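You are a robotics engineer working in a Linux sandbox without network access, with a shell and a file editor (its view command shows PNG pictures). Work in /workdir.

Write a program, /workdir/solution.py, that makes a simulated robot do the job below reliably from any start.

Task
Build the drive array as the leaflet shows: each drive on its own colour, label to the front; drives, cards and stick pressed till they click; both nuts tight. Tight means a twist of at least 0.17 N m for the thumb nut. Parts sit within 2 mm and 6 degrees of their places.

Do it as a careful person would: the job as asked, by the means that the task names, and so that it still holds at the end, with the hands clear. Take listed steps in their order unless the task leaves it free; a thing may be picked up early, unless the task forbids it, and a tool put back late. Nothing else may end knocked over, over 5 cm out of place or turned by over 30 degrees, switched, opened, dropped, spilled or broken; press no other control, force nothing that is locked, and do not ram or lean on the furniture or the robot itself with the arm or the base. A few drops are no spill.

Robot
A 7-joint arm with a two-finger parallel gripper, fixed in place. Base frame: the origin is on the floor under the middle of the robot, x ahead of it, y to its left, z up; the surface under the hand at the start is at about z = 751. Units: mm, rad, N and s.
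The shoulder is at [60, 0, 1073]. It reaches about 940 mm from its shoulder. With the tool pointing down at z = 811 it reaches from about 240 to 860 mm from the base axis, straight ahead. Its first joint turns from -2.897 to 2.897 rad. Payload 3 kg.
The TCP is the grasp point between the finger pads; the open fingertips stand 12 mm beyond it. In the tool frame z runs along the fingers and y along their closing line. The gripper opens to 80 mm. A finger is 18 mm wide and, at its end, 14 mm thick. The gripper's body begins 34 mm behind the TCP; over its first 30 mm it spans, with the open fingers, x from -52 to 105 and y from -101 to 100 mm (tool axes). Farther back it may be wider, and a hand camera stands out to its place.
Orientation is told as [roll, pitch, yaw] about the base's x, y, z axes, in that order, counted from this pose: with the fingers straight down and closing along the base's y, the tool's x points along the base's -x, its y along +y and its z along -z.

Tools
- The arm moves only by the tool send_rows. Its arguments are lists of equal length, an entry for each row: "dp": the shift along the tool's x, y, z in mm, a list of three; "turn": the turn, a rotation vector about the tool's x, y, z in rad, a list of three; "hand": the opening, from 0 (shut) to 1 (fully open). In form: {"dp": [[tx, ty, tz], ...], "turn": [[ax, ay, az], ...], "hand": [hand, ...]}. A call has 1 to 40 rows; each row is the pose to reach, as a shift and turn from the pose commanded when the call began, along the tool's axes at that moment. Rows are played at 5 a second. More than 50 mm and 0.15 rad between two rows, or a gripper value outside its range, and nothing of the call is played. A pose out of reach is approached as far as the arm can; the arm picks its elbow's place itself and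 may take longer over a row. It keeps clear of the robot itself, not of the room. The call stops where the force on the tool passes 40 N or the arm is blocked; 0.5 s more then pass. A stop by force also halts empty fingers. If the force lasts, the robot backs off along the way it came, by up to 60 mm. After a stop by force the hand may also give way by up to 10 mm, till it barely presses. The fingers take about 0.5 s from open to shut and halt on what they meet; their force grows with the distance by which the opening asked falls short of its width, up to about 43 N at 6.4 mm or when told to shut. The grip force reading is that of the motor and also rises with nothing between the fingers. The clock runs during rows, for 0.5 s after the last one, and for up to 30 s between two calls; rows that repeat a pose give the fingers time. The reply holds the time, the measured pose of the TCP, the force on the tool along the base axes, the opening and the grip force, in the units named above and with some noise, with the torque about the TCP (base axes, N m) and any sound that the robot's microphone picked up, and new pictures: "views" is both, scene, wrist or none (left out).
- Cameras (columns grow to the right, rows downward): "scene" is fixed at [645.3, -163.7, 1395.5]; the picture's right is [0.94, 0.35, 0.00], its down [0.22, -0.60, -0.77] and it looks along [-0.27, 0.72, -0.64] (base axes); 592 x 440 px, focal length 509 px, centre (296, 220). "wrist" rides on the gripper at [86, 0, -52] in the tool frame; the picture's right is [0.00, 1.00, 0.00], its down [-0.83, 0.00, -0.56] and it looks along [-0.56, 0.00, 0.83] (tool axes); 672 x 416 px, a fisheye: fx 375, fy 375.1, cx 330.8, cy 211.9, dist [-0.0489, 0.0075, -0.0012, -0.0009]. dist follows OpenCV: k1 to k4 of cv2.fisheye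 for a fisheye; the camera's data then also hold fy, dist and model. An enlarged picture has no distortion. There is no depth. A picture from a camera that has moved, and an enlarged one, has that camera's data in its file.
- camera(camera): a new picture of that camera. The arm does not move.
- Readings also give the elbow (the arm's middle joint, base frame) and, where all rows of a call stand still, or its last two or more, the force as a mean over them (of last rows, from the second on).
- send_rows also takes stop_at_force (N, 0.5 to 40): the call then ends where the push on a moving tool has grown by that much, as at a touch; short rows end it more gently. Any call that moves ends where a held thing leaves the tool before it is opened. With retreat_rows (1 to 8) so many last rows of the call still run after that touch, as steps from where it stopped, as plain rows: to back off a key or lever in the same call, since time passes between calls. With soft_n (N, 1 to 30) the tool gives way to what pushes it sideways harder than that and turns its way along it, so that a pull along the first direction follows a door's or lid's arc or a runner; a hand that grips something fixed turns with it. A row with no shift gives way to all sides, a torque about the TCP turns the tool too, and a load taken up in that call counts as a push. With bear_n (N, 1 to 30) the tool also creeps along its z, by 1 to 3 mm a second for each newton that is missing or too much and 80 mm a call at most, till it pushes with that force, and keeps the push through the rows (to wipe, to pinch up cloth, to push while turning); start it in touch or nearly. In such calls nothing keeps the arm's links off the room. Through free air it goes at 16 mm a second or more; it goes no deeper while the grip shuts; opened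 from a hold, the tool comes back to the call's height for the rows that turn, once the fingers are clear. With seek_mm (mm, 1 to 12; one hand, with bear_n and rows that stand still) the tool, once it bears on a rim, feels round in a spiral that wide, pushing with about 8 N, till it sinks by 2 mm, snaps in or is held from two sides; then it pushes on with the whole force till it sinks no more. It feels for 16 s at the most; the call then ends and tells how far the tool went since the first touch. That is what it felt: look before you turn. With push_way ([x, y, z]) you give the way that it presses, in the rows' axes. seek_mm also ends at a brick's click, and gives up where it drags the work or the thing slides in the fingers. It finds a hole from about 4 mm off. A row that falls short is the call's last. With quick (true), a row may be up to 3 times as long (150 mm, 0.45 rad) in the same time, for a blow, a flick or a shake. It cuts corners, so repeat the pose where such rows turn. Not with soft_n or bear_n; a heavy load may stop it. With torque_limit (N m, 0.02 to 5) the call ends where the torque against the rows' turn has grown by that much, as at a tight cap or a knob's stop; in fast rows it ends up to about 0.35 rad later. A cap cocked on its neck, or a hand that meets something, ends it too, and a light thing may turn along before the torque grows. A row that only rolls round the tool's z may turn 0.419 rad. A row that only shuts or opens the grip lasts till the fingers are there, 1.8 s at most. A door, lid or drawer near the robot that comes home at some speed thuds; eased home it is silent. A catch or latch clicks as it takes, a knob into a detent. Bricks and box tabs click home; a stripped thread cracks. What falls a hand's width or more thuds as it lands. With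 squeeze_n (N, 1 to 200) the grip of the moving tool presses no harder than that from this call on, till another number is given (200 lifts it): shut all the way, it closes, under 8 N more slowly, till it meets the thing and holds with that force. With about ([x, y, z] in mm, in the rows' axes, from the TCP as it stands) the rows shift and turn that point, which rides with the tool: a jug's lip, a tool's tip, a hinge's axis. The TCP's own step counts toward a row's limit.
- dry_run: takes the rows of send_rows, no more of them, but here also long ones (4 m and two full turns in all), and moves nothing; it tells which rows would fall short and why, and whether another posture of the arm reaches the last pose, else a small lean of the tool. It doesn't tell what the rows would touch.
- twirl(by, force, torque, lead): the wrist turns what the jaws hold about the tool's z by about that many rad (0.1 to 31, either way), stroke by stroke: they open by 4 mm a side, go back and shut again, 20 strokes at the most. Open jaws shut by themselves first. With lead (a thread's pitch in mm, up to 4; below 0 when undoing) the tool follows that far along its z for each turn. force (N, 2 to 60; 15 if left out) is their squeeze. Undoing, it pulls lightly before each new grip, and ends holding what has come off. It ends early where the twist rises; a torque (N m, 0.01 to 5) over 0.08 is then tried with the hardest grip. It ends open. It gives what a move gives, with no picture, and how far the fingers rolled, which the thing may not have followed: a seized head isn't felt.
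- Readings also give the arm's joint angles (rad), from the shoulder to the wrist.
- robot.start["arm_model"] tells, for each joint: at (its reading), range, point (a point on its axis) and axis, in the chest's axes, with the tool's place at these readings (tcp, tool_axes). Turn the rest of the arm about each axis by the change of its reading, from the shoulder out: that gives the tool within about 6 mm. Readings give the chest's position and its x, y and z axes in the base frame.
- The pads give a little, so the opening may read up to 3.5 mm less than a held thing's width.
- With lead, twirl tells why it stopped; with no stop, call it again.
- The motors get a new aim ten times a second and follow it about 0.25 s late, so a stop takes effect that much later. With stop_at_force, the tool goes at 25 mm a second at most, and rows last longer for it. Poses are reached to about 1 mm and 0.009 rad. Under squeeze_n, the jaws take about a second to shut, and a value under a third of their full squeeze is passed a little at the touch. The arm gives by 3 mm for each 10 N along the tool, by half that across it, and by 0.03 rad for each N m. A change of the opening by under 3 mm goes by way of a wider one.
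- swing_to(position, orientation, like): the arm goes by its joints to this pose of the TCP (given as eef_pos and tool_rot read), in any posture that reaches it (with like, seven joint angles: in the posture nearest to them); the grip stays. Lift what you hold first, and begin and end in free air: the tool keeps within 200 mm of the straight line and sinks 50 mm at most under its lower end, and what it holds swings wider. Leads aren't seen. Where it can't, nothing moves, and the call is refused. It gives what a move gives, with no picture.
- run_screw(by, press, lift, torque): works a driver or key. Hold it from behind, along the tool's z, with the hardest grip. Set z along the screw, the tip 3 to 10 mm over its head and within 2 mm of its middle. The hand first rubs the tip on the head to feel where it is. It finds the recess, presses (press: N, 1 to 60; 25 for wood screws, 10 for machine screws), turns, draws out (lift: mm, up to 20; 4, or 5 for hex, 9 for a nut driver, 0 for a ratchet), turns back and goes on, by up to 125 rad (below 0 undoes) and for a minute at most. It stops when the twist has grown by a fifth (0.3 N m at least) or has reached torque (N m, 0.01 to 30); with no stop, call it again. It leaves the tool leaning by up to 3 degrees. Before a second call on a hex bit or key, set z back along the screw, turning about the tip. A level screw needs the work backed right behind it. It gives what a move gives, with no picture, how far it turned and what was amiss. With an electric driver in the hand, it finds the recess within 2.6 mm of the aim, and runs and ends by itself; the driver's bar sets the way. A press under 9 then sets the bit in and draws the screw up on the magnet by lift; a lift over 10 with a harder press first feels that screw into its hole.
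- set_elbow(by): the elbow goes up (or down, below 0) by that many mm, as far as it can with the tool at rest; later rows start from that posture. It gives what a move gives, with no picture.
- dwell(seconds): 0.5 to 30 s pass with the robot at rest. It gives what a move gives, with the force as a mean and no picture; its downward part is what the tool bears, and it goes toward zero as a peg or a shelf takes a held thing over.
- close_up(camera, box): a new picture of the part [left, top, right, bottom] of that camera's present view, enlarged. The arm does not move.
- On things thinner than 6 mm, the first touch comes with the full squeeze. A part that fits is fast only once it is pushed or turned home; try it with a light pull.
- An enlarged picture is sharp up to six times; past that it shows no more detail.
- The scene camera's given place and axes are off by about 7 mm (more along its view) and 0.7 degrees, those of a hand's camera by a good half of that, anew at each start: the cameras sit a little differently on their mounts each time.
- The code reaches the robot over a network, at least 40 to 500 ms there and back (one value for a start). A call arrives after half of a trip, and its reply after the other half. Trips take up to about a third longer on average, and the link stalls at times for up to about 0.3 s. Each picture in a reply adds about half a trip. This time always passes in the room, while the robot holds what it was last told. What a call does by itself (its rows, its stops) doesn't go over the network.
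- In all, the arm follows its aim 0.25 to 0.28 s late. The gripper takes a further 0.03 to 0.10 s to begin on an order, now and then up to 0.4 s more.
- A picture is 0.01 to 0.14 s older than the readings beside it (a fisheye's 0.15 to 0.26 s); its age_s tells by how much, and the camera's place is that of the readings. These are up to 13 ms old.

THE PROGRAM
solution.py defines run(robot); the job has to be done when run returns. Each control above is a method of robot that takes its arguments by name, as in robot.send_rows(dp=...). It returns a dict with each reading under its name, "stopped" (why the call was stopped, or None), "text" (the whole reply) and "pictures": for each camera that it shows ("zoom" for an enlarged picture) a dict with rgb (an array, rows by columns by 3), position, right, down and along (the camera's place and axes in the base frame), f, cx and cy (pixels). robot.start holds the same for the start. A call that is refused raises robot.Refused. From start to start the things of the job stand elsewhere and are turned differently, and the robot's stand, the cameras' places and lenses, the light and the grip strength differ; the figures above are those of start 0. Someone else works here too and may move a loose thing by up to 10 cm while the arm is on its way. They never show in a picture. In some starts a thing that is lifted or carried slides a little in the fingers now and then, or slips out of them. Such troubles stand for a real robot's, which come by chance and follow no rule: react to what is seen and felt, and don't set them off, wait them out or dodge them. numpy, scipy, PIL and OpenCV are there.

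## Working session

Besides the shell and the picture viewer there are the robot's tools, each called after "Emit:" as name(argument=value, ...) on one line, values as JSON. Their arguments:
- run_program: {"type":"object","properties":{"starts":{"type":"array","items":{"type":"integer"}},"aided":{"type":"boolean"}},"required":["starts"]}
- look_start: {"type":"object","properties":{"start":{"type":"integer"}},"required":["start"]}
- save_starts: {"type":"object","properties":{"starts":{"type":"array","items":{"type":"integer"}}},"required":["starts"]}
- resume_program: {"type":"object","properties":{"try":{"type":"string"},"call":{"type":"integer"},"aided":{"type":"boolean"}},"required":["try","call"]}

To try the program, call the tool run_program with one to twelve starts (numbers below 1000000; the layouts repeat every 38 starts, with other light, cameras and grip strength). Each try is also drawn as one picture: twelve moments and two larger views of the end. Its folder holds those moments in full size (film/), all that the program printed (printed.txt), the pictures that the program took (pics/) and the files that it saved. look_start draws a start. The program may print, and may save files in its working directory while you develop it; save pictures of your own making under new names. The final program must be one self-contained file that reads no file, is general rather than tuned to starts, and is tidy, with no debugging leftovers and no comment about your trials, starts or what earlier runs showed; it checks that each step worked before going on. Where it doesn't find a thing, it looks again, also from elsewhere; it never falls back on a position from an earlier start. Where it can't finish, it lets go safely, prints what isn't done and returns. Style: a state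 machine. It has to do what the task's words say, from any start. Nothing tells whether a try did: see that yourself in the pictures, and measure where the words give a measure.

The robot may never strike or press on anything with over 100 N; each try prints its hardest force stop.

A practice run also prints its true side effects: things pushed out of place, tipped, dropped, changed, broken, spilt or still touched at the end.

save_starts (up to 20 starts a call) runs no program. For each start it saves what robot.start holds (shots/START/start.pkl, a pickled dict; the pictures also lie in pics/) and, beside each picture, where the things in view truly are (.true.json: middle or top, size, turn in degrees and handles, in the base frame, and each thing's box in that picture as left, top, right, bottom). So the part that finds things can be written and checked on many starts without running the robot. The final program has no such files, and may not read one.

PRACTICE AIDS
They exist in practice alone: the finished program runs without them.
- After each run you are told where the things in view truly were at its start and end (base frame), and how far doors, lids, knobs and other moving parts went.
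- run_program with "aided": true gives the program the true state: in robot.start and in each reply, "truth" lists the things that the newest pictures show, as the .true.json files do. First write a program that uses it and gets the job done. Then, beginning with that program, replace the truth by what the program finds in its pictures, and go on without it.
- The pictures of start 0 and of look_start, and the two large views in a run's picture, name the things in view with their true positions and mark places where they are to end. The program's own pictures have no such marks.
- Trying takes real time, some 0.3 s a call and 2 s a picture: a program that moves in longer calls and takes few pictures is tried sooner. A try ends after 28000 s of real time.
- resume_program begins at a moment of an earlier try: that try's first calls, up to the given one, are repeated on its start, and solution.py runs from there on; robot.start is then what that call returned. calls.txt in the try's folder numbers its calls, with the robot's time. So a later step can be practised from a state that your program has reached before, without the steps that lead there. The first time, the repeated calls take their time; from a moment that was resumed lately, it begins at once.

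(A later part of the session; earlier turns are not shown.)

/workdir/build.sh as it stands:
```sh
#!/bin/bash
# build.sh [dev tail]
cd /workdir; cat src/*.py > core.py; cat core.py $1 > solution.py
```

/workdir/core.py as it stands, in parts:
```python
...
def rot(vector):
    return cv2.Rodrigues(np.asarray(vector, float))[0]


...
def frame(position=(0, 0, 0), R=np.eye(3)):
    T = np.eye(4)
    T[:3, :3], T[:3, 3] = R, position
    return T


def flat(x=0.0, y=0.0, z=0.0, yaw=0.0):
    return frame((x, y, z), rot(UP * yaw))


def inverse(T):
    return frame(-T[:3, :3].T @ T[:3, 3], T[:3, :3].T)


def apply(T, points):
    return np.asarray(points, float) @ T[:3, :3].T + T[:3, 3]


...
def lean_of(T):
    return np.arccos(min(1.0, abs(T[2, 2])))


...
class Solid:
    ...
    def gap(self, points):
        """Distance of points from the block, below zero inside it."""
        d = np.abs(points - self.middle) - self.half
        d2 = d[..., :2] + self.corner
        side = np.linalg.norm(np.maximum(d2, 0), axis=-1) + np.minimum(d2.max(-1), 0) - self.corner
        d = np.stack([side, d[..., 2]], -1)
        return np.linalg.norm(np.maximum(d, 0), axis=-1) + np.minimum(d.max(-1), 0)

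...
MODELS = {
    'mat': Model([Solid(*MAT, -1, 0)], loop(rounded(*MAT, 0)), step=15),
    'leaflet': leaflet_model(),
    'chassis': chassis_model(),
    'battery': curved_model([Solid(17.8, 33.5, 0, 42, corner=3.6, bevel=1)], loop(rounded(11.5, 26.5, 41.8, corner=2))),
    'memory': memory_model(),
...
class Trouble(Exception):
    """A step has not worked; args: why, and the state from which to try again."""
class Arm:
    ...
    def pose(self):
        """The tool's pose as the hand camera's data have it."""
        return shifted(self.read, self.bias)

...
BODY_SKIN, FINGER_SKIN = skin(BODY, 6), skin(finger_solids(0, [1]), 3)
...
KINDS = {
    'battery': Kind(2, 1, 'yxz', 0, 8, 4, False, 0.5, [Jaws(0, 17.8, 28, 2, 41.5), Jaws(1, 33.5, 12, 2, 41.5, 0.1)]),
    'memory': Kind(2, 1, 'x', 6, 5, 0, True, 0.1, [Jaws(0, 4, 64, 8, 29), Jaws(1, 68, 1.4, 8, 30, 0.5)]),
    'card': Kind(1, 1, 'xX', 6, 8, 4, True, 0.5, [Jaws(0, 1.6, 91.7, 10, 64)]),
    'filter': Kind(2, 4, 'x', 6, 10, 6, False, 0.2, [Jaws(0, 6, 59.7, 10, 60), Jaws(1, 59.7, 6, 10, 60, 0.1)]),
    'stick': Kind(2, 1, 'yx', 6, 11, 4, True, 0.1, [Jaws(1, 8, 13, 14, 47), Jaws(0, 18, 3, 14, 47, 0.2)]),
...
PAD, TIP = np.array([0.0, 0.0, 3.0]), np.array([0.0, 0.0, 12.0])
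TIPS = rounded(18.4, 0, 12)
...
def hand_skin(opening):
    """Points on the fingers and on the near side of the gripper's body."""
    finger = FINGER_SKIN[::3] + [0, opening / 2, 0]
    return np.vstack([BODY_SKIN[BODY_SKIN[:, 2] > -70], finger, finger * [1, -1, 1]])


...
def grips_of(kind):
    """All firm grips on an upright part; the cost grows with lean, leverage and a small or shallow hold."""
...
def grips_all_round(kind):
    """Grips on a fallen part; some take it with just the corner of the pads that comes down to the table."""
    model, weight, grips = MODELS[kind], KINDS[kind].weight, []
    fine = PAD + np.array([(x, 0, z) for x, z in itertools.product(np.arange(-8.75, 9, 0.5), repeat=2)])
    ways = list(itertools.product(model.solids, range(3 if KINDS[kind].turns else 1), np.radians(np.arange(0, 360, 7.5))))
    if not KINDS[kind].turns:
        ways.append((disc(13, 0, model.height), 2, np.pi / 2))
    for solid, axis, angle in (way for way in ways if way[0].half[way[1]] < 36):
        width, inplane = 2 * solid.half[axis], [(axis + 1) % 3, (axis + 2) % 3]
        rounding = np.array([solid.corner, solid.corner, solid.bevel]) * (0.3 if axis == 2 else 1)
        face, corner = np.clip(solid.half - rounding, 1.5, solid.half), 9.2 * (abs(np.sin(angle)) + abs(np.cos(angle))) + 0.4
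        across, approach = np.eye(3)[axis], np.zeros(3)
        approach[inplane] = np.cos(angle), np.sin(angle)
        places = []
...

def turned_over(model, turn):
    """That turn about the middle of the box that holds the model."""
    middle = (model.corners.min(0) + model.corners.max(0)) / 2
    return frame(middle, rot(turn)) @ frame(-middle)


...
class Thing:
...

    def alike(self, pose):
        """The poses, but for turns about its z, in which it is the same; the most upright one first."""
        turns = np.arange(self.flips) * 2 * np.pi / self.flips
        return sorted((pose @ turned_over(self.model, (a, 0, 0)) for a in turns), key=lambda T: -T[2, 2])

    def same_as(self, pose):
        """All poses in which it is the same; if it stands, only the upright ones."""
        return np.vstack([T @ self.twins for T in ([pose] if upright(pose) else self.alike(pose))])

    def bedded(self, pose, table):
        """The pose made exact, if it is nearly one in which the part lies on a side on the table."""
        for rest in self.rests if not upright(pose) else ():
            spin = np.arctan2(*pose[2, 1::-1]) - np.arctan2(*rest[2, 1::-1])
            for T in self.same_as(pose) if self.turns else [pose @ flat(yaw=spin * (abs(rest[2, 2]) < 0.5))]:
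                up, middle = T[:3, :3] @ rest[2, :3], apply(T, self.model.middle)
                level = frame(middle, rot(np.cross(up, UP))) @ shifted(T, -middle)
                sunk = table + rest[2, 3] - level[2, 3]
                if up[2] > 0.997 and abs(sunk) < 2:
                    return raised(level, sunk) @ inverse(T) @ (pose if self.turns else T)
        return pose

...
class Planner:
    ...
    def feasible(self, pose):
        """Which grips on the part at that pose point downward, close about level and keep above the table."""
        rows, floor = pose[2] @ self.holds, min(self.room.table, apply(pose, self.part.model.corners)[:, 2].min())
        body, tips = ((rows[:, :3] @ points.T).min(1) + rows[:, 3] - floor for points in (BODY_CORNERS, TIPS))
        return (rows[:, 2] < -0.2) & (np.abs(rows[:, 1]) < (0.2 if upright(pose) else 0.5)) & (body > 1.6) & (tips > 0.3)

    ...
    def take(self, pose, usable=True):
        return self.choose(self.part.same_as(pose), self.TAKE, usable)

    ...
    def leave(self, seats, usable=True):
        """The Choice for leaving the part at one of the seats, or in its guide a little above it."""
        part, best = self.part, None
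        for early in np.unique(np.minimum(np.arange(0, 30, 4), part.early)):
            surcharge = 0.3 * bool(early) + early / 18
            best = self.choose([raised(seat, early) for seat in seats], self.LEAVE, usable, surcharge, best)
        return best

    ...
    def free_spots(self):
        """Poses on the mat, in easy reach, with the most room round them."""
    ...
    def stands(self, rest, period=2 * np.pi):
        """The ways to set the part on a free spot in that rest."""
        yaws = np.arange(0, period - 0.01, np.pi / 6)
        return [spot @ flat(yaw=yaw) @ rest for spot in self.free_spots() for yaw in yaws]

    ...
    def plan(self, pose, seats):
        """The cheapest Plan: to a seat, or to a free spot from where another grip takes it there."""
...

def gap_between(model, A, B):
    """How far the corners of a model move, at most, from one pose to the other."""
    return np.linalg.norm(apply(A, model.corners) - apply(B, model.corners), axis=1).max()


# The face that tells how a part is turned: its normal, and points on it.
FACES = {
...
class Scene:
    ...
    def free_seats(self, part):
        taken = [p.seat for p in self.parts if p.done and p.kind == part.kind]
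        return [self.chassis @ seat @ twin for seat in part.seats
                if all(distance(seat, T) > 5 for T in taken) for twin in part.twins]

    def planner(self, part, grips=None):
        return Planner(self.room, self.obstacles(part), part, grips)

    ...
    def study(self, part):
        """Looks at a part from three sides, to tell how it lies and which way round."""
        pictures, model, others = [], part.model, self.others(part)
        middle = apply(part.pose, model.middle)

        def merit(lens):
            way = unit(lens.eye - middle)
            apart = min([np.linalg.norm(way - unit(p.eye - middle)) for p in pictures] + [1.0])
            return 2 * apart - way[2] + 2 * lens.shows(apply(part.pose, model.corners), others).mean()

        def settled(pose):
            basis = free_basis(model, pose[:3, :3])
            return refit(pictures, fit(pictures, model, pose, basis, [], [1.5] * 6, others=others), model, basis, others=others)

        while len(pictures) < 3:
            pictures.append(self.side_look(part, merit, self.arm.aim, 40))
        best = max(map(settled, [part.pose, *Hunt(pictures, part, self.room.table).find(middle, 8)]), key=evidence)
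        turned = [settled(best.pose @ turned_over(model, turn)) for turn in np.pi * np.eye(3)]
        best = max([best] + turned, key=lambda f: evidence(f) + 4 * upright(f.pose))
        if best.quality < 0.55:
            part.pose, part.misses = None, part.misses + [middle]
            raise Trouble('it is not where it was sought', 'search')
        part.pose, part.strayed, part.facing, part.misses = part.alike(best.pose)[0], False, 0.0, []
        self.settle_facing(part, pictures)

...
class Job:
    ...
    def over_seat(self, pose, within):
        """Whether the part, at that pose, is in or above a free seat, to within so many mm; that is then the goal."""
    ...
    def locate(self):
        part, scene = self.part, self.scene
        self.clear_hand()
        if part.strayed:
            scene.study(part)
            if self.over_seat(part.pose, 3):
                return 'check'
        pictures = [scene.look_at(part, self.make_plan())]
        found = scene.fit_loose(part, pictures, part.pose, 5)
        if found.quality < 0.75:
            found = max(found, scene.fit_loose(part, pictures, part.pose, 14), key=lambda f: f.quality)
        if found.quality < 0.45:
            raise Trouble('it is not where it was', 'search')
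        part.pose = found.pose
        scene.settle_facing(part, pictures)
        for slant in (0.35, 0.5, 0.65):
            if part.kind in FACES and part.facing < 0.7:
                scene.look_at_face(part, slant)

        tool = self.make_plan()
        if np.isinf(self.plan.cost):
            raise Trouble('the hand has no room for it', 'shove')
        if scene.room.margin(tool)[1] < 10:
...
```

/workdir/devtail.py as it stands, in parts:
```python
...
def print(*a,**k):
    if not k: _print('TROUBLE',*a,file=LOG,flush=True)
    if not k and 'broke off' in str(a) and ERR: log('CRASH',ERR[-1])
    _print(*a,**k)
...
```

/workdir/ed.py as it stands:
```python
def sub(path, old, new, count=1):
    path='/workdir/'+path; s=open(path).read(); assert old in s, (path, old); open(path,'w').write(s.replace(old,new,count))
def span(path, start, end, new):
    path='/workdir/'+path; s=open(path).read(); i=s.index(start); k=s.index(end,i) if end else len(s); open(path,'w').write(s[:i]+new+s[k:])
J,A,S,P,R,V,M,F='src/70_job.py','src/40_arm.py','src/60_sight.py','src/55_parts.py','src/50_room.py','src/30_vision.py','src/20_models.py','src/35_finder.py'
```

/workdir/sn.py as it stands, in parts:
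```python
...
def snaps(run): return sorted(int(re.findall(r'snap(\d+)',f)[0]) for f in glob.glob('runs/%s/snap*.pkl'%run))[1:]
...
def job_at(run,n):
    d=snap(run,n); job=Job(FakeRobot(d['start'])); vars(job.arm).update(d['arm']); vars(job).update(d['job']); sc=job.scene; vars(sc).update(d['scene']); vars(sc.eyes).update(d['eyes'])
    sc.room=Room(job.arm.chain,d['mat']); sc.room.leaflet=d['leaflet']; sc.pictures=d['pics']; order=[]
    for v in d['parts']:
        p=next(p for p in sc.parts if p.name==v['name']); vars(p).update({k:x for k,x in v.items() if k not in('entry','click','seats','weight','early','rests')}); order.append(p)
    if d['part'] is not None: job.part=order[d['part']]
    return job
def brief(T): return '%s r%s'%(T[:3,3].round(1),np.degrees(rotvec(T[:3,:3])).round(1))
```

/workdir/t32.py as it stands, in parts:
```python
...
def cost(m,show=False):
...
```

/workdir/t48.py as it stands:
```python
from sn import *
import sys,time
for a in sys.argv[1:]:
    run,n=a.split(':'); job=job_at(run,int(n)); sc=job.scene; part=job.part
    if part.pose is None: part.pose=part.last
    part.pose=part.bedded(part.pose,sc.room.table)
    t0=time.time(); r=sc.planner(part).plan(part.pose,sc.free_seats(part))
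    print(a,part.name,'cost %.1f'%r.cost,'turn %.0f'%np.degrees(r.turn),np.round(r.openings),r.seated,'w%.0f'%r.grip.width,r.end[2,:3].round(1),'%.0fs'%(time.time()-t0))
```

View /workdir/tmp/v.png

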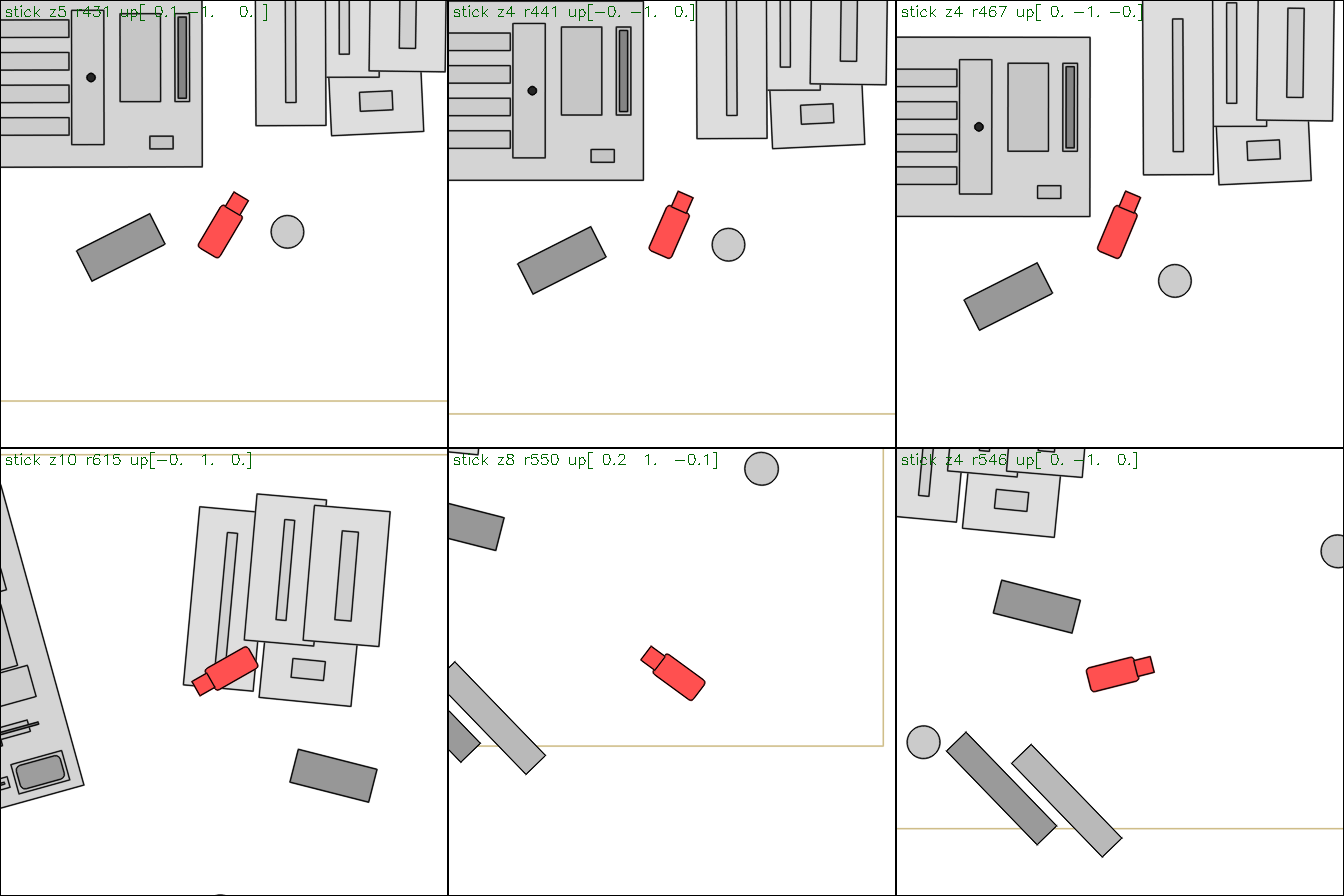

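```bash
cd /workdir && cat > t68.py <<'EOF'
from sn import *
import sys
for a in sys.argv[1:]:
    run,n=a.split(':'); job=job_at(run,int(n)); sc=job.scene; part=job.part
    if part.pose is None: part.pose=part.last
    part.pose=part.bedded(part.pose,sc.room.table)
    pl=sc.planner(part); take=pl.take(part.pose); print(a,part.pose[2])
    for w in np.unique(pl.widths):
        m=pl.widths==w; f=np.any([pl.feasible(T) for T in part.same_as(part.pose)],axis=0)
        print('  w',w,m.sum(),'feasible',(m&f).sum(),'takes',np.isfinite(take.cost[m]).sum(),'best %.1f'%(pl.costs+take.cost)[m].min(),'gripcost %.1f'%pl.costs[m&f].min() if (m&f).any() else '')
    r=pl.plan(part.pose,sc.free_seats(part)); print('  plan %.1f'%r.cost,r.grip.width,r.seated,r.end[2],apply(r.grip.hold,PAD),np.degrees(lean_of(r.grip.hold)))
EOF
python3 t68.py 042_start90:438 042_start90:570 042_start100:675 042_start100:785
```

```text
042_start90:438 [  0.1   -0.99   0.   757.04]
  w 4.5 370 feasible 0 takes 0 best inf 
  w 8.0 3642 feasible 0 takes 0 best inf 
  w 12.0 290 feasible 54 takes 0 best inf gripcost 1.2
  w 18.0 2186 feasible 320 takes 0 best inf gripcost 1.1
  w 36.2 48 feasible 16 takes 6 best 1.7 gripcost 0.8
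  plan 7.9 36.2 False [  0.    -1.     0.   756.17] [ 0.6 -5.6 30.1] 90.0
042_start90:570 [  0.    -1.     0.   756.17]
  w 4.5 370 feasible 0 takes 0 best inf 
  w 8.0 3642 feasible 0 takes 0 best inf 
  w 12.0 290 feasible 54 takes 0 best inf gripcost 1.2
  w 18.0 2186 feasible 320 takes 16 best 2.5 gripcost 1.1
  w 36.2 48 feasible 20 takes 8 best 1.8 gripcost 0.8
  plan 8.0 36.2 False [  0.    -1.     0.   756.17] [-0.6 -5.6 30.1] 90.0
042_start100:675 [  0.21   0.97  -0.1  762.45]
  w 4.5 370 feasible 0 takes 0 best inf 
  w 8.0 3642 feasible 0 takes 0 best inf 
  w 12.0 290 feasible 66 takes 30 best 2.4 gripcost 1.1
  w 18.0 2186 feasible 352 takes 4 best 3.6 gripcost 1.1
  w 36.2 48 feasible 16 takes 2 best 5.4 gripcost 0.8
  plan 7.9 12.0 False [  0.    -1.     0.   756.21] [ 0.   -8.42  6.25] 67.50000000000001
042_start100:785 [  0.    -1.     0.   756.21]
  w 4.5 370 feasible 0 takes 0 best inf 
  w 8.0 3642 feasible 0 takes 0 best inf 
  w 12.0 290 feasible 54 takes 32 best 1.3 gripcost 1.2
  w 18.0 2186 feasible 320 takes 94 best 1.4 gripcost 1.1
  w 36.2 48 feasible 20 takes 0 best inf gripcost 0.8
  plan 6.7 12.0 False [  0.    -1.     0.   756.21] [ 0.   -6.72  0.28] 82.50000000000001
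```

```bash
cd /workdir && cat > t69.py <<'EOF'
from sn import *
import sys
for a in sys.argv[1:]:
    run,n=a.split(':'); job=job_at(run,int(n)); sc=job.scene; part=job.part; T=job.arm.pose
    print(a,job.state,brief(T),'tips',apply(T,TIPS)[:,2].min().round(1),job.arm.opening)
    pts=np.vstack([BODY_SKIN,hand_skin(round(job.arm.opening))])
    for name,(m,P) in [(p.name,(p.model,p.pose)) for p in sc.parts if p.pose is not None]+[('chassis',(MODELS['chassis'],sc.chassis))]:
        g=np.min([s.gap(apply(inverse(P)@T,pts)) for s in m.solids],axis=0)
        if g.min()<25: print('   ',name,'%.1f'%g.min(),pts[g.argmin()].round(),brief(P))
EOF
python3 t69.py 042_start100:791 042_start100:814 042_start110:732 042_start90:576; grep -n "TRUTH\| at fan\| at .*nut" runs/042_start100/log.txt | awk -F: '$1>340 && $1<580' | cut -c1-150
```

```text
042_start100:791 locate [603.7 148.7 771.5] r[ -44.8 -166.7   -3.1] tips 758.4 25.6
    orange stick 4.1 [  9. -13.  12.] [603.5 147.7 756.2] r[-80.9 -46.8  46.8]
    fan 23.7 [ 24.  60. -46.] [572.  237.5 752.2] r[   0.1    0.2 -148.3]
042_start100:814 locate [604.4 147.7 771.5] r[ -44.6 -166.9   -2.9] tips 758.4 26.2
    orange stick 4.7 [  9. -13.  12.] [603.6 147.5 756.2] r[-80.9 -46.9  46.9]
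    fan 24.3 [ 24.  60. -46.] [572.  237.5 752.2] r[   0.1    0.2 -148.3]
042_start110:732 locate [335.7 267.7 774.5] r[127.2 103.5 -25.2] tips 759.9 73.9
    fan 6.3 [  9. -37.  -6.] [362.9 253.2 764.1] r[-121.4   12.   121.4]
    first thumb nut 0.8 [ 9. 48.  0.] [394.3 274.  751.2] r[ -1.    2.  136.7]
042_start90:576 locate [522.3   9.8 769.5] r[-99.5 150.   -0.1] tips 757.5 49.8
    orange stick -0.9 [ -4. -25.  12.] [549.7  -1.5 756.2] r[-78.6 -52.3  52.3]
    fan 5.5 [-24.  60. -46.] [474.2  90.7 751. ] r[  -0.6    0.8 -153.3]
    chassis 21.7 [ -9. -25.  12.] [599.6 155.2 752.2] r[  0.   -0.  -90.1]
365:    TRUTH #569 search orange boot stick [567. 347. 762.] 76.0 90
368:   at fan [572.  237.5 752.2] r[   0.1    0.2 -148.3] 
378:   at first thumb nut [442.3 223.8 752.7] r[  1.4  -0.1 130.9] 
379:   at second thumb nut [759.1 113.5 752.4] r[  4.6  -3.2 135.5] 
389:   at fan [572.  237.5 752.2] r[   0.1    0.2 -148.3] 
399:   at first thumb nut [442.3 223.8 752.7] r[  1.4  -0.1 130.9] 
400:   at second thumb nut [759.1 113.5 752.4] r[  4.6  -3.2 135.5] 
569:    TRUTH #933 search orange boot stick [581. 160. 756.] -120.0 90
```

```bash
cd /workdir && python3 showfit.py 042_start100 88
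```

```text
(no output)
```

View /workdir/tmp/v.png

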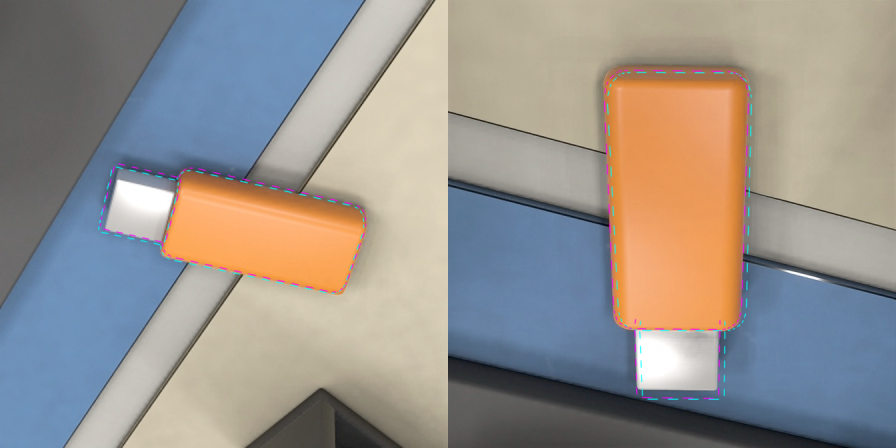

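```bash
cd /workdir && cat > e1.py <<'EOF'
from ed import *
sub(P,"""    ways = list(itertools.product(model.solids, range(3 if KINDS[kind].turns else 1), np.radians(np.arange(0, 360, 7.5))))
""","""    solids, axes = (model.solids[:1], 2) if kind == 'stick' else (model.solids, 3 if KINDS[kind].turns else 1)
    ways = list(itertools.product(solids, range(axes), np.radians(np.arange(0, 360, 7.5))))
""")
sub(P,"                if up[2] > 0.997 and abs(sunk) < 2:","                if abs(sunk) < 2 and (up[2] > 0.997 or gap_between(self.model, T, level) < 2):")
span(S,"def gap_between(","# The face that tells","")
sub(P,"def turned_over(",'''def gap_between(model, A, B):
    """How far the corners of a model move, at most, from one pose to the other."""
    return np.linalg.norm(apply(A, model.corners) - apply(B, model.corners), axis=1).max()


def turned_over(''')
sub(S,"""            part.pose, part.misses = None, part.misses + [middle]
            raise Trouble('it is not where it was sought', 'search')
        part.pose, part.strayed, part.facing, part.misses = part.alike(best.pose)[0], False, 0.0, []
""","""            raise part.missed()
        part.pose, part.facing = part.alike(best.pose)[0], 0.0
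""")
sub(P,"    def alike(self, pose):",'''    def missed(self):
        """The Trouble of not seeing it at its pose; a part that has strayed is then sought elsewhere."""
        if self.strayed:
            self.pose, self.misses = None, self.misses[-4:] + [apply(self.pose, self.model.middle)]
        return Trouble('it is not where it was sought', 'search')

    def alike(self, pose):''')
sub(J,"            raise Trouble('it is not where it was', 'search')","            raise part.missed()",2)
sub(J,"        part.pose = found.pose\n        return 'pick'","        part.pose, part.strayed, part.misses = found.pose, False, []\n        return 'pick'")
EOF
python3 e1.py; ./build.sh; grep -n "strayed" src/*.py | cut -c1-170; grep -n "locate memory\|plan .*FALLEN\|TROUBLE memory" runs/042_start105/log.txt runs/042_start118/log.txt runs/042_start110/log.txt | cut -c1-170 | head -70
```

```text
src/55_parts.py:165:    rests: its poses on a bare table; strayed: whether it has been lost from sight, and so may have fallen;
src/55_parts.py:176:        self.done, self.strayed, self.facing, self.misses = False, False, 0.0, []
src/55_parts.py:180:        self.last, self.pose, self.strayed = self.last if self.pose is None else self.pose, None, True
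src/55_parts.py:183:        """The Trouble of not seeing it at its pose; a part that has strayed is then sought elsewhere."""
src/55_parts.py:184:        if self.strayed:
src/55_parts.py:210:        """Upright as it has stood; once it has strayed, also on its sides."""
src/55_parts.py:212:        return stood + [T for T in self.rests if self.strayed and not np.allclose(T, stood[0])]
src/70_job.py:85:        self.part = min(due, key=lambda part: (part.hemmed, not part.strayed, part.pose is not None))
src/70_job.py:115:        if part.strayed:
src/70_job.py:142:        part.pose, part.strayed, part.misses = found.pose, False, []
src/70_job.py:192:                part.strayed = True
src/70_job.py:201:            part.strayed = True
src/70_job.py:212:            part.strayed = part.last is not None
src/70_job.py:287:        self.part.parked, self.part.strayed = self.part.parked + 1, not upright(self.origin) or bool(self.plan.turn)
src/70_job.py:416:            part.pose, part.last, part.strayed = self.goal, self.goal, True
src/70_job.py:472:        part.pose, part.last, part.strayed = self.origin if distance(pose, self.origin) < 40 else None, pose, True
runs/042_start105/log.txt:22:#55 pic21 locate memory card (351s)
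runs/042_start105/log.txt:55:#97 pic32 locate memory card (459s)
runs/042_start105/log.txt:60:    plan 10.1 w68 lean52 pad [11.4  0.  25. ] [80. 76.] False z1 FALLEN [ 1.  -0.1 -0. ]>[0.7 0.  0.8]  
runs/042_start105/log.txt:77:#138 pic41 locate memory card (644s)
runs/042_start105/log.txt:82:    plan 8.3 w68 lean45 pad [ 0.   0.  37.4] [80. 76.] False z1 FALLEN [-0.7  0.   0.7]>[-0.7 -0.   0.8]  
runs/042_start105/log.txt:99:#178 pic50 locate memory card (751s)
runs/042_start105/log.txt:104:    plan 9.0 w68 lean38 pad [-11.4   0.   13.3] [80. 76.] False z1 FALLEN [-0.8  0.   0.7]>[-0.7 -0.   0.8]  
runs/042_start105/log.txt:121:#218 pic59 locate memory card (831s)
runs/042_start105/log.txt:126:    plan 8.3 w68 lean52 pad [ 0.   0.  37.3] [80. 76.] False z1 FALLEN [-0.7 -0.   0.7]>[-0.7 -0.   0.8]  
runs/042_start105/log.txt:143:#258 pic68 locate memory card (928s)
runs/042_start105/log.txt:148:    plan 9.0 w68 lean38 pad [-11.4   0.   13.3] [80. 76.] False z1 FALLEN [-0.8  0.   0.6]>[-0.7 -0.   0.8]  
runs/042_start105/log.txt:165:#298 pic77 locate memory card (1034s)
runs/042_start105/log.txt:170:    plan 8.3 w68 lean52 pad [ 0.   0.  37.3] [80. 76.] False z1 FALLEN [0.7 0.  0.7]>[0.7 0.  0.8]  
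runs/042_start105/log.txt:187:TROUBLE memory card: no grip takes it to its seat
runs/042_start105/log.txt:188:#338 pic86 locate memory card (1151s)
runs/042_start105/log.txt:193:    plan 9.0 w68 lean38 pad [11.4  0.  13.3] [80. 76.] False z1 FALLEN [ 0.8 -0.   0.6]>[0.7 0.  0.8]  
runs/042_start105/log.txt:210:TROUBLE memory card: no grip takes it to its seat
runs/042_start105/log.txt:211:#378 pic95 locate memory card (1278s)
runs/042_start105/log.txt:216:    plan 8.3 w68 lean52 pad [ 0.   0.  37.3] [80. 76.] False z1 FALLEN [-0.7  0.   0.7]>[-0.7 -0.   0.8]  
runs/042_start105/log.txt:233:TROUBLE memory card: no grip takes it to its seat
runs/042_start105/log.txt:234:#418 pic104 locate memory card (1423s)
runs/042_start105/log.txt:239:    plan 8.9 w68 lean30 pad [-11.1   0.   17. ] [80. 76.] False z1 FALLEN [-0.8  0.   0.7]>[-0.7 -0.   0.8]  
runs/042_start105/log.txt:256:TROUBLE memory card: no grip takes it to its seat
runs/042_start105/log.txt:257:#458 pic113 locate memory card (1557s)
runs/042_start105/log.txt:262:    plan 9.0 w68 lean38 pad [-11.4   0.   13.3] [80. 76.] False z1 FALLEN [-0.8  0.   0.6]>[-0.7 -0.   0.8]  
runs/042_start105/log.txt:279:TROUBLE memory card: no grip takes it to its seat
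runs/042_start105/log.txt:280:#498 pic122 locate memory card (1662s)
runs/042_start105/log.txt:285:    plan 8.3 w68 lean52 pad [ 0.   0.  37.3] [80. 76.] False z1 FALLEN [-0.7  0.   0.7]>[-0.7 -0.   0.8]  
runs/042_start105/log.txt:302:TROUBLE memory card: no grip takes it to its seat
runs/042_start105/log.txt:303:#538 pic131 locate memory card (1804s)
runs/042_start105/log.txt:308:    plan 8.3 w68 lean52 pad [ 0.   0.  37.3] [80. 76.] False z1 FALLEN [-0.7  0.   0.7]>[-0.7 -0.   0.8]  
runs/042_start105/log.txt:325:TROUBLE memory card: no grip takes it to its seat
runs/042_start105/log.txt:619:    plan 1.8 w15 lean68 pad [ 0.  -4.9 52. ] [29. 29.] False z0 FALLEN [ 0. -1.  0.]>[0. 0. 1.]  
runs/042_start105/log.txt:891:    plan 5.0 w24 lean68 pad [ 0.  -0.4 23.4] [38. 38.] False z2 FALLEN [ 0. -1. -0.]>[ 0.  -0.2  1. ]  
runs/042_start118/log.txt:22:#56 pic21 locate memory card (351s)
runs/042_start118/log.txt:56:#99 pic32 locate memory card (467s)
runs/042_start118/log.txt:61:    plan 58.3 w68 lean45 pad [-11.5   0.    5. ] [80. 80.] False z2 FALLEN [-0.7  0.  -0.7]>[-1.  0.  0.]  
runs/042_start118/log.txt:78:#139 pic41 locate memory card (637s)
runs/042_start118/log.txt:83:    plan 10.1 w30 lean90 pad [-8.8  4.1 15. ] [44. 44.] False z2 FALLEN [-1.  0.  0.]>[-1.  0.  0.]  
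runs/042_start118/log.txt:101:#180 pic50 locate memory card (752s)
runs/042_start118/log.txt:106:    plan 9.9 w30 lean90 pad [-8.8 23.3 15. ] [44. 44.] False z2 FALLEN [-1.  0. -0.]>[-1.  0.  0.]  
runs/042_start118/log.txt:124:#221 pic59 locate memory card (858s)
runs/042_start118/log.txt:129:    plan 9.9 w30 lean90 pad [-8.8 23.3 15. ] [44. 44.] False z2 FALLEN [-1.  0.  0.]>[-1.  0.  0.]  
runs/042_start118/log.txt:146:#262 pic68 locate memory card (991s)
runs/042_start118/log.txt:151:    plan 10.2 w30 lean90 pad [ -7.7 -24.4  15. ] [44. 44.] False z2 FALLEN [-1.  0.  0.]>[-1.  0.  0.]  
runs/042_start118/log.txt:169:#303 pic77 locate memory card (1119s)
runs/042_start118/log.txt:174:    plan 10.0 w68 lean83 pad [-8.8  0.  19.3] [80. 80.] False z2 FALLEN [-1.  0.  0.]>[-1.  0.  0.]  
runs/042_start118/log.txt:192:TROUBLE memory card: no grip takes it to its seat
runs/042_start118/log.txt:193:#344 pic86 locate memory card (1256s)
runs/042_start118/log.txt:198:    plan 10.0 w68 lean83 pad [-8.8  0.  19.3] [80. 80.] False z2 FALLEN [-1. -0.  0.]>[-1.  0.  0.]  
runs/042_start118/log.txt:216:TROUBLE memory card: no grip takes it to its seat
runs/042_start118/log.txt:217:#385 pic95 locate memory card (1416s)
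runs/042_start118/log.txt:222:    plan 10.0 w68 lean83 pad [-8.8  0.  19.3] [80. 80.] False z2 FALLEN [-1. -0.  0.]>[-1.  0.  0.]  
runs/042_start118/log.txt:240:TROUBLE memory card: no grip takes it to its seat
runs/042_start118/log.txt:241:#426 pic104 locate memory card (1564s)
runs/042_start118/log.txt:246:    plan 10.0 w68 lean83 pad [-8.8  0.  19.3] [80. 80.] False z2 FALLEN [-1. -0.  0.]>[-1.  0.  0.]  
runs/042_start118/log.txt:264:TROUBLE memory card: no grip takes it to its seat
runs/042_start118/log.txt:265:#467 pic113 locate memory card (1697s)
runs/042_start118/log.txt:270:    plan 10.0 w68 lean83 pad [-8.8  0.  19.3] [80. 80.] False z2 FALLEN [-1. -0.  0.]>[-1.  0.  0.]  
runs/042_start118/log.txt:280:TROUBLE memory card: it has left the fingers
runs/042_start118/log.txt:303:#520 pic127 locate memory card (1976s)
runs/042_start118/log.txt:308:    plan 10.1 w68 lean83 pad [-8.8  0.  19.3] [80. 80.] False z2 FALLEN [-1.  0.  0.]>[-1.  0.  0.]  
runs/042_start118/log.txt:326:TROUBLE memory card: no grip takes it to its seat
runs/042_start118/log.txt:327:#560 pic136 locate memory card (2130s)
runs/042_start118/log.txt:332:    plan 10.0 w68 lean83 pad [-8.8  0.  19.3] [80. 80.] False z2 FALLEN [-1.  0.  0.]>[-1.  0.  0.]  
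runs/042_start118/log.txt:350:TROUBLE memory card: no grip takes it to its seat
runs/042_start118/log.txt:395:    plan 6.1 w34 lean75 pad [-2.8  0.  21. ] [47.5 47.5] False z9 FALLEN [-1.   0.  -0.1]>[-1.  0.  0.]  
runs/042_start118/log.txt:422:    plan 5.2 w42 lean90 pad [-2.8  0.  21. ] [56. 56.] False z9 FALLEN [-1.  -0.2  0. ]>[-1.  0.  0.]  
runs/042_start118/log.txt:452:    plan 5.2 w42 lean90 pad [-2.8  0.  21. ] [56. 56.] False z9 FALLEN [-1.  -0.2  0. ]>[-1.  0.  0.]  
runs/042_start118/log.txt:481:    plan 5.2 w42 lean90 pad [-2.8  0.  21. ] [56. 56.] False z9 FALLEN [-1.  -0.2  0. ]>[-1.  0.  0.]  
```

```bash
cd /workdir && cat > e1.py <<'EOF'
from ed import *
sub(J,"""            if self.over_seat(part.pose, 3):
""","""            if self.over_seat(part.pose, 3):
                part.strayed = False
""")
EOF
python3 e1.py; ./build.sh; cat > t68.py <<'EOF'
from sn import *
import sys
for a in sys.argv[1:]:
    run,n=a.split(':'); n=min(k for k in snaps(run) if k>=int(n)); job=job_at(run,n); sc=job.scene; part=job.part
    pl=sc.planner(part); seats=sc.free_seats(part); leave=pl.leave(seats)
    print(a,n,job.state,'actual',brief(inverse(sc.chassis)@part.pose),part.pose[2],'ideal',brief(inverse(sc.chassis)@job.plan.end),job.plan.end[2])
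    ok=np.isfinite(leave.cost); print(' leaves',ok.sum(),[ (w,int((ok&(pl.widths==w)).sum())) for w in np.unique(pl.widths)])
    for name,T in (('actual',part.pose),('ideal',job.plan.end)):
        take=pl.take(T); tot=pl.costs+take.cost+leave.cost
        print(' ',name,'takes',np.isfinite(take.cost).sum(),'both',np.isfinite(tot).sum())
        for k in np.argsort(tot)[:4]:
            if np.isfinite(tot[k]): print('     w%.0f'%pl.widths[k],'grip %.1f take %.1f leave %.1f'%(pl.costs[k],take.cost[k],leave.cost[k]),np.degrees(lean_of(pl.holds[k])).round(),apply(pl.holds[k],PAD).round(1),'tips %.1f'%(apply(take.pose[k]@pl.holds[k],TIPS)[:,2].min()-sc.room.table))
EOF
python3 t68.py 042_start105:150 042_start105:190  042_start105:230 042_start118:150 042_start118:320; python3 t52.py 042_start105:150 042_start105:190  042_start118:150
```

```text
042_start105:150 155 pick actual [141.7  16.5   0.5] r[ -0.1 -48.   -0.3] [  0.74  -0.     0.67 752.59] ideal [140.6  16.    0.5] r[-63.4  -0.  168.5] [ -0.66  -0.     0.75 752.6 ]
 leaves 80 [(np.float64(1.4), 24), (np.float64(3.8), 0), (np.float64(30.0), 0), (np.float64(68.0), 56)]
  actual takes 42 both 0
  ideal takes 50 both 2
     w68 grip 3.6 take 0.4 leave 0.7 30.0 [ 0.  0. 37.] tips 17.5
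     w68 grip 3.6 take 0.4 leave 0.7 30.0 [ 0.  0. 37.] tips 17.5
042_start105:190 195 pick actual [142.4  16.    0.5] r[ -0.1 -49.5   0. ] [  0.76  -0.     0.65 752.65] ideal [140.6  16.    0.5] r[-63.4  -0.  168.5] [ -0.66  -0.     0.75 752.6 ]
 leaves 80 [(np.float64(1.4), 24), (np.float64(3.8), 0), (np.float64(30.0), 0), (np.float64(68.0), 56)]
  actual takes 32 both 0
  ideal takes 50 both 2
     w68 grip 3.6 take 0.4 leave 0.7 30.0 [ 0.  0. 37.] tips 17.5
     w68 grip 3.6 take 0.4 leave 0.7 30.0 [ 0.  0. 37.] tips 17.5
042_start105:230 235 pick actual [140.2  14.9   0.7] r[ -0.  -44.8  -0.1] [  0.7    0.     0.71 752.76] ideal [140.6  16.    0.5] r[-63.4  -0.  168.5] [ -0.66  -0.     0.75 752.6 ]
 leaves 80 [(np.float64(1.4), 24), (np.float64(3.8), 0), (np.float64(30.0), 0), (np.float64(68.0), 56)]
  actual takes 48 both 0
  ideal takes 50 both 2
     w68 grip 3.6 take 0.4 leave 0.7 30.0 [ 0.  0. 37.] tips 17.5
     w68 grip 3.6 take 0.4 leave 0.7 30.0 [ 0.  0. 37.] tips 17.5
042_start118:150 156 pick actual [-116.5 -163.6    1.9] r[ 10.2  89.6 -10.1] [ -1.     0.     0.   753.74] ideal [-111.4 -177.7    1.9] r[-36.3  84.6  36.3] [ -1.     0.     0.   753.74]
 leaves 10 [(np.float64(1.4), 0), (np.float64(3.8), 0), (np.float64(30.0), 0), (np.float64(68.0), 10)]
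  actual takes 224 both 0
  ideal takes 388 both 0
042_start118:320 320 pick actual [ -91.4 -176.3    1.9] r[-101.9   40.5  102. ] [ -1.     0.     0.   753.74] ideal [ -90.1 -177.2    1.9] r[-101.7   40.7  101.8] [ -1.     0.     0.   753.74]
 leaves 10 [(np.float64(1.4), 0), (np.float64(3.8), 0), (np.float64(30.0), 0), (np.float64(68.0), 10)]
  actual takes 436 both 0
  ideal takes 434 both 0
042_start105 155
042_start105 195
042_start118 156
```

View /workdir/tmp/v.png

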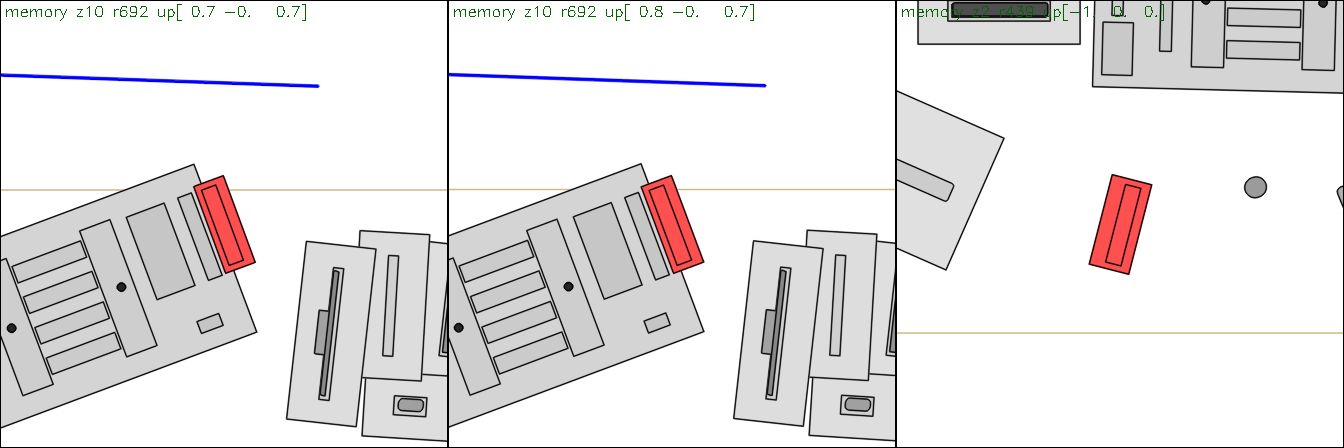

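```bash
cd /workdir && cat > e1.py <<'EOF'
from ed import *
sub(P,"    model, weight, grips = MODELS[kind], KINDS[kind].weight, []\n","    model, weight, grips = MODELS[kind], KINDS[kind].weight, grips_of(kind) * (kind == 'memory')\n")
EOF
python3 e1.py; ./build.sh; python3 t68.py 042_start105:150 042_start105:190  042_start118:150; python3 t48.py 042_start105:150 042_start118:156 2>&1 | tail -3
```

```text
042_start105:150 155 pick actual [141.7  16.5   0.5] r[ -0.1 -48.   -0.3] [  0.74  -0.     0.67 752.59] ideal [140.6  16.    0.5] r[-63.4  -0.  168.5] [ -0.66  -0.     0.75 752.6 ]
 leaves 98 [(np.float64(1.4), 24), (np.float64(3.8), 0), (np.float64(4.0), 0), (np.float64(30.0), 0), (np.float64(68.0), 74)]
  actual takes 42 both 0
  ideal takes 50 both 2
     w68 grip 3.6 take 0.4 leave 0.7 30.0 [ 0.  0. 37.] tips 17.5
     w68 grip 3.6 take 0.4 leave 0.7 30.0 [ 0.  0. 37.] tips 17.5
042_start105:190 195 pick actual [142.4  16.    0.5] r[ -0.1 -49.5   0. ] [  0.76  -0.     0.65 752.65] ideal [140.6  16.    0.5] r[-63.4  -0.  168.5] [ -0.66  -0.     0.75 752.6 ]
 leaves 98 [(np.float64(1.4), 24), (np.float64(3.8), 0), (np.float64(4.0), 0), (np.float64(30.0), 0), (np.float64(68.0), 74)]
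  actual takes 32 both 0
  ideal takes 50 both 2
     w68 grip 3.6 take 0.4 leave 0.7 30.0 [ 0.  0. 37.] tips 17.5
     w68 grip 3.6 take 0.4 leave 0.7 30.0 [ 0.  0. 37.] tips 17.5
042_start118:150 156 pick actual [-116.5 -163.6    1.9] r[ 10.2  89.6 -10.1] [ -1.     0.     0.   753.74] ideal [-111.4 -177.7    1.9] r[-36.3  84.6  36.3] [ -1.     0.     0.   753.74]
 leaves 13 [(np.float64(1.4), 0), (np.float64(3.8), 0), (np.float64(4.0), 0), (np.float64(30.0), 0), (np.float64(68.0), 13)]
  actual takes 224 both 0
  ideal takes 388 both 0
    z=pickle.load(open('runs/%s/snap0.pkl'%run,'rb')); d=pickle.load(open('runs/%s/snap%d.pkl'%(run,n or snaps(run)[0]),'rb'))
                                                                     ~~~~^^^^^^^^^^^^^^^^^^^^^^^^^^^^^^^^^^^^^^^^^^^^^^^^^^^^
FileNotFoundError: [Errno 2] No such file or directory: 'runs/042_start105/snap150.pkl'
```

```bash
cd /workdir && cat > t70.py <<'EOF'
from sn import *
import sys
def sig(pl,m):
    h=pl.holds[m&(pl.widths==68)]
    # lean toward the camera side positive = camera up
    l=np.round(np.degrees(np.arccos(np.clip(-h[:,2,2],-1,1)))*np.sign(h[:,2,0])).astype(int)
    return sorted(set(l.tolist()))
for a in sys.argv[1:]:
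    run,n=a.split(':'); n=min(k for k in snaps(run) if k>=int(n)); job=job_at(run,n); sc=job.scene; part=job.part
    pl=sc.planner(part); seats=sc.free_seats(part); leave=pl.leave(seats)
    print(a,'leave',sig(pl,np.isfinite(leave.cost)))
    flatpose=pl.free_spots()[0]@part.rests[0]
    anyflat=np.any([np.isfinite(pl.take(T).cost) for T in pl.stands(part.rests[0])[:12]],axis=0); print(' flat',sig(pl,anyflat))
    for quarter,along in itertools.product(range(4),(-1,0,1)):
        edge,span=(125,32) if quarter%2==0 else (66,90)
        out=[]
        for tilt,off in ((0.72,15.6),(0.85,16.8)):
            pose=sc.chassis@flat(yaw=quarter*np.pi/2)@frame((edge+off,along*span,0.5),rot([0,-tilt,0]))
            t=pl.take(pose); ok=np.isfinite(t.cost); out.append((int((ok&anyflat).sum()),int((ok&np.isfinite(leave.cost)).sum())))
        print('  ',quarter,along,out,sig(pl,ok))
EOF
python3 t70.py 042_start105:150 042_start118:150
```

```text
042_start105:150 leave [-15, -8, -7, 0, 7, 8, 14, 15, 21, 22, 23, 28, 30]
 flat [-113, -112, -105, -98, -97, -90, -83, -82, -75, -68, -60, -52, -45, 68, 75, 82, 83, 90, 97, 98, 105, 112, 113, 120, 128, 135]
   0 -1 [(0, 0), (2, 0)] [-45, -38, -30, 30, 38, 45]
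   0 0 [(2, 0), (10, 0)] [-52, -45, -38, -30]
   0 1 [(24, 0), (32, 0)] [-68, -60, -52, -45, -38, -30, 30, 38, 45, 52, 60, 68]
   1 -1 [(0, 0), (2, 0)] [30, 38, 45, 52, 60, 68]
   1 0 [(28, 0), (38, 0)] [-68, -60, -52, -45, 38, 45, 52, 60, 68, 75]
   1 1 [(2, 0), (2, 0)] [-45, 45]
   2 -1 [(0, 0), (0, 0)] [30, 45]
   2 0 [(0, 0), (0, 0)] []
   2 1 [(0, 0), (2, 0)] [30, 38, 45, 52, 60, 68]
   3 -1 [(12, 0), (22, 0)] [-52, -45, -38, 30, 38, 45, 52]
   3 0 [(24, 0), (30, 0)] [-60, -52, -45, -38, 38, 45]
   3 1 [(0, 0), (0, 0)] []
042_start118:150 leave [-8, -7, 0]
 flat [-113, -112, -105, -98, -97, -90, -83, -82, -75, -68, -60, -52, -45, 68, 75, 82, 83, 90, 97, 98, 105, 112, 113, 120, 128, 135]
   0 -1 [(28, 0), (30, 0)] [-68, -60, -52, -45, -38, -30, 38, 45, 52]
   0 0 [(18, 0), (18, 0)] [-60, -52, -45, -38, -30]
   0 1 [(8, 0), (14, 0)] [-60, -52, -45, -38, -30, 38, 45, 52, 60, 68]
   1 -1 [(66, 0), (60, 0)] [-75, -68, -60, -52, -45, -38, 38, 45, 52, 60, 68, 75, 82, 83, 90]
   1 0 [(66, 0), (60, 0)] [-75, -68, -60, -52, -45, -38, 38, 45, 52, 60, 68, 75, 82, 83, 90]
   1 1 [(0, 0), (0, 0)] []
   2 -1 [(0, 0), (0, 0)] []
   2 0 [(0, 0), (0, 0)] []
   2 1 [(0, 0), (0, 0)] []
   3 -1 [(18, 0), (26, 0)] [-68, -52, -45, -38, 38, 45, 52, 68]
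   3 0 [(18, 0), (28, 0)] [-60, -52, -45, -38, 38, 45, 52]
   3 1 [(30, 0), (24, 0)] [-68, -60, -52, -45, 45, 52, 60, 68]
```

```bash
cd /workdir && cat > e1.py <<'EOF'
from ed import *
sub(P,"KINDS[kind].weight, grips_of(kind) * (kind == 'memory')\n","KINDS[kind].weight, []\n")
EOF
python3 e1.py; ./build.sh; cat lint.py | head -30; python3 lint.py core.py; awk 'length>120 {print FILENAME":"FNR": "length}' src/*.py | wc -l; awk 'length>125 {print FILENAME":"FNR": "$0}' src/*.py
```

```text
import ast,sys,builtins
src=open(sys.argv[1]).read(); t=ast.parse(src)
defined=set(dir(builtins))
for n in ast.walk(t):
    if isinstance(n,(ast.FunctionDef,ast.ClassDef)): defined.add(n.name)
    elif isinstance(n,ast.Name) and isinstance(n.ctx,ast.Store): defined.add(n.id)
    elif isinstance(n,ast.arg): defined.add(n.arg)
    elif isinstance(n,ast.alias): defined.add((n.asname or n.name).split('.')[0])
    elif isinstance(n,ast.ExceptHandler) and n.name: defined.add(n.name)
used={n.id for n in ast.walk(t) if isinstance(n,ast.Name) and isinstance(n.ctx,ast.Load)}
attrs={n.attr for n in ast.walk(t) if isinstance(n,ast.Attribute) and isinstance(n.ctx,ast.Load)}
strs={n.value for n in ast.walk(t) if isinstance(n,ast.Constant) and isinstance(n.value,str)}
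print('undefined',used-defined)
print('unused',[n.name for n in ast.walk(t) if isinstance(n,(ast.FunctionDef,ast.ClassDef)) and n.name not in used|attrs|strs and not n.name.startswith('__')])
stored={n.attr for n in ast.walk(t) if isinstance(n,ast.Attribute) and isinstance(n.ctx,ast.Store)}|{n.name for n in ast.walk(t) if isinstance(n,ast.FunctionDef)}|defined
own={n.attr for n in ast.walk(t) if isinstance(n,ast.Attribute) and ast.unparse(n.value).split('.')[-1] in('self','scene','arm','part','room','eyes','planner')}
print('unknown attrs',own-stored)
print('unread attrs',{n.attr for n in ast.walk(t) if isinstance(n,ast.Attribute) and isinstance(n.ctx,ast.Store)}-attrs)
for f in ast.walk(t):
    if isinstance(f,ast.FunctionDef):
        st={n.id for n in ast.walk(f) if isinstance(n,ast.Name) and isinstance(n.ctx,ast.Store)}|{a.arg for a in f.args.args}; ld={n.id for n in ast.walk(f) if isinstance(n,ast.Name) and isinstance(n.ctx,ast.Load)}
        top={n.id for b in t.body if isinstance(b,ast.Assign) for n in ast.walk(b) if isinstance(n,ast.Name)}|{b.name for b in t.body if isinstance(b,(ast.FunctionDef,ast.ClassDef))}|set(dir(builtins))|{'np','cv2','itertools','functools','Rotation','least_squares'}
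        inner={a.arg for n in ast.walk(f) if isinstance(n,(ast.Lambda,ast.FunctionDef)) for a in n.args.args+([n.args.vararg] if n.args.vararg else [])+([n.args.kwarg] if n.args.kwarg else [])}|{n.name for n in ast.walk(f) if isinstance(n,(ast.FunctionDef,ast.ExceptHandler))}
        if st-ld-{'_','self'}: print('unused local',f.name,st-ld-{'_','self'})
        if ld-st-top-inner: print('free',f.name,ld-st-top-inner)
print('long',[i+1 for i,l in enumerate(src.split('\n')) if len(l)>125])
undefined set()
unused ['run']
unknown attrs {'mean'}
unread attrs set()
free gather {'others', 'floor', 'pictures', 'model'}
free posed {'start', 'basis', 'sights'}
free misfit {'doubt', 'posed', 'sets'}
unused local scores {'total'}
free pair {'posts'}
free blocked {'self', 'surface'}
free merit {'outline', 'board', 'things', 'self'}
free merit {'others', 'part', 'floor', 'model'}
free merit {'middle', 'model', 'pictures', 'part', 'others'}
free settled {'others', 'model', 'pictures'}
free merit {'probes', 'part', 'others', 'normal', 'slant'}
long [267, 1525, 1594, 1774, 1781, 2056, 2334]
22
src/20_models.py:172:         grooves = [p for y in BAYS.values() for p in ((tip, y - half), (floor, y - half), (floor, y + half), (tip, y + half))]
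src/55_parts.py:338:                         near[near] = self.relief.finger_gap(T @ self.holds[near], np.minimum(self.widths[near] + spare, 80)) > 0.9
src/55_parts.py:407:             pose = self.obstacles[0][1] @ flat(yaw=quarter * np.pi / 2) @ frame((edge + 15.6, along * span, 0.5), rot([0, -0.72, 0]))
src/60_sight.py:101:         board, things = apply(self.chassis, ring(rounded(270, 150, 20), 20)[0]), np.array([T[:3, 3] for _, T in self.others()])
src/60_sight.py:108:         self.travel(max((self.room.aloft(flat(yaw=yaw) @ self.arm.home, outline) for yaw in np.arange(-6, 7) * 0.15), key=merit), outline)
src/60_sight.py:383:             return refit(pictures, fit(pictures, model, pose, basis, [], [1.5] * 6, others=others), model, basis, others=others)
src/70_job.py:191:         if not arm.lower(tool, PAD, (above + 14, above + 6, 8, 3, -1.5) if scraping else (above + 14, above + 6, 8, 0), way=way):
```

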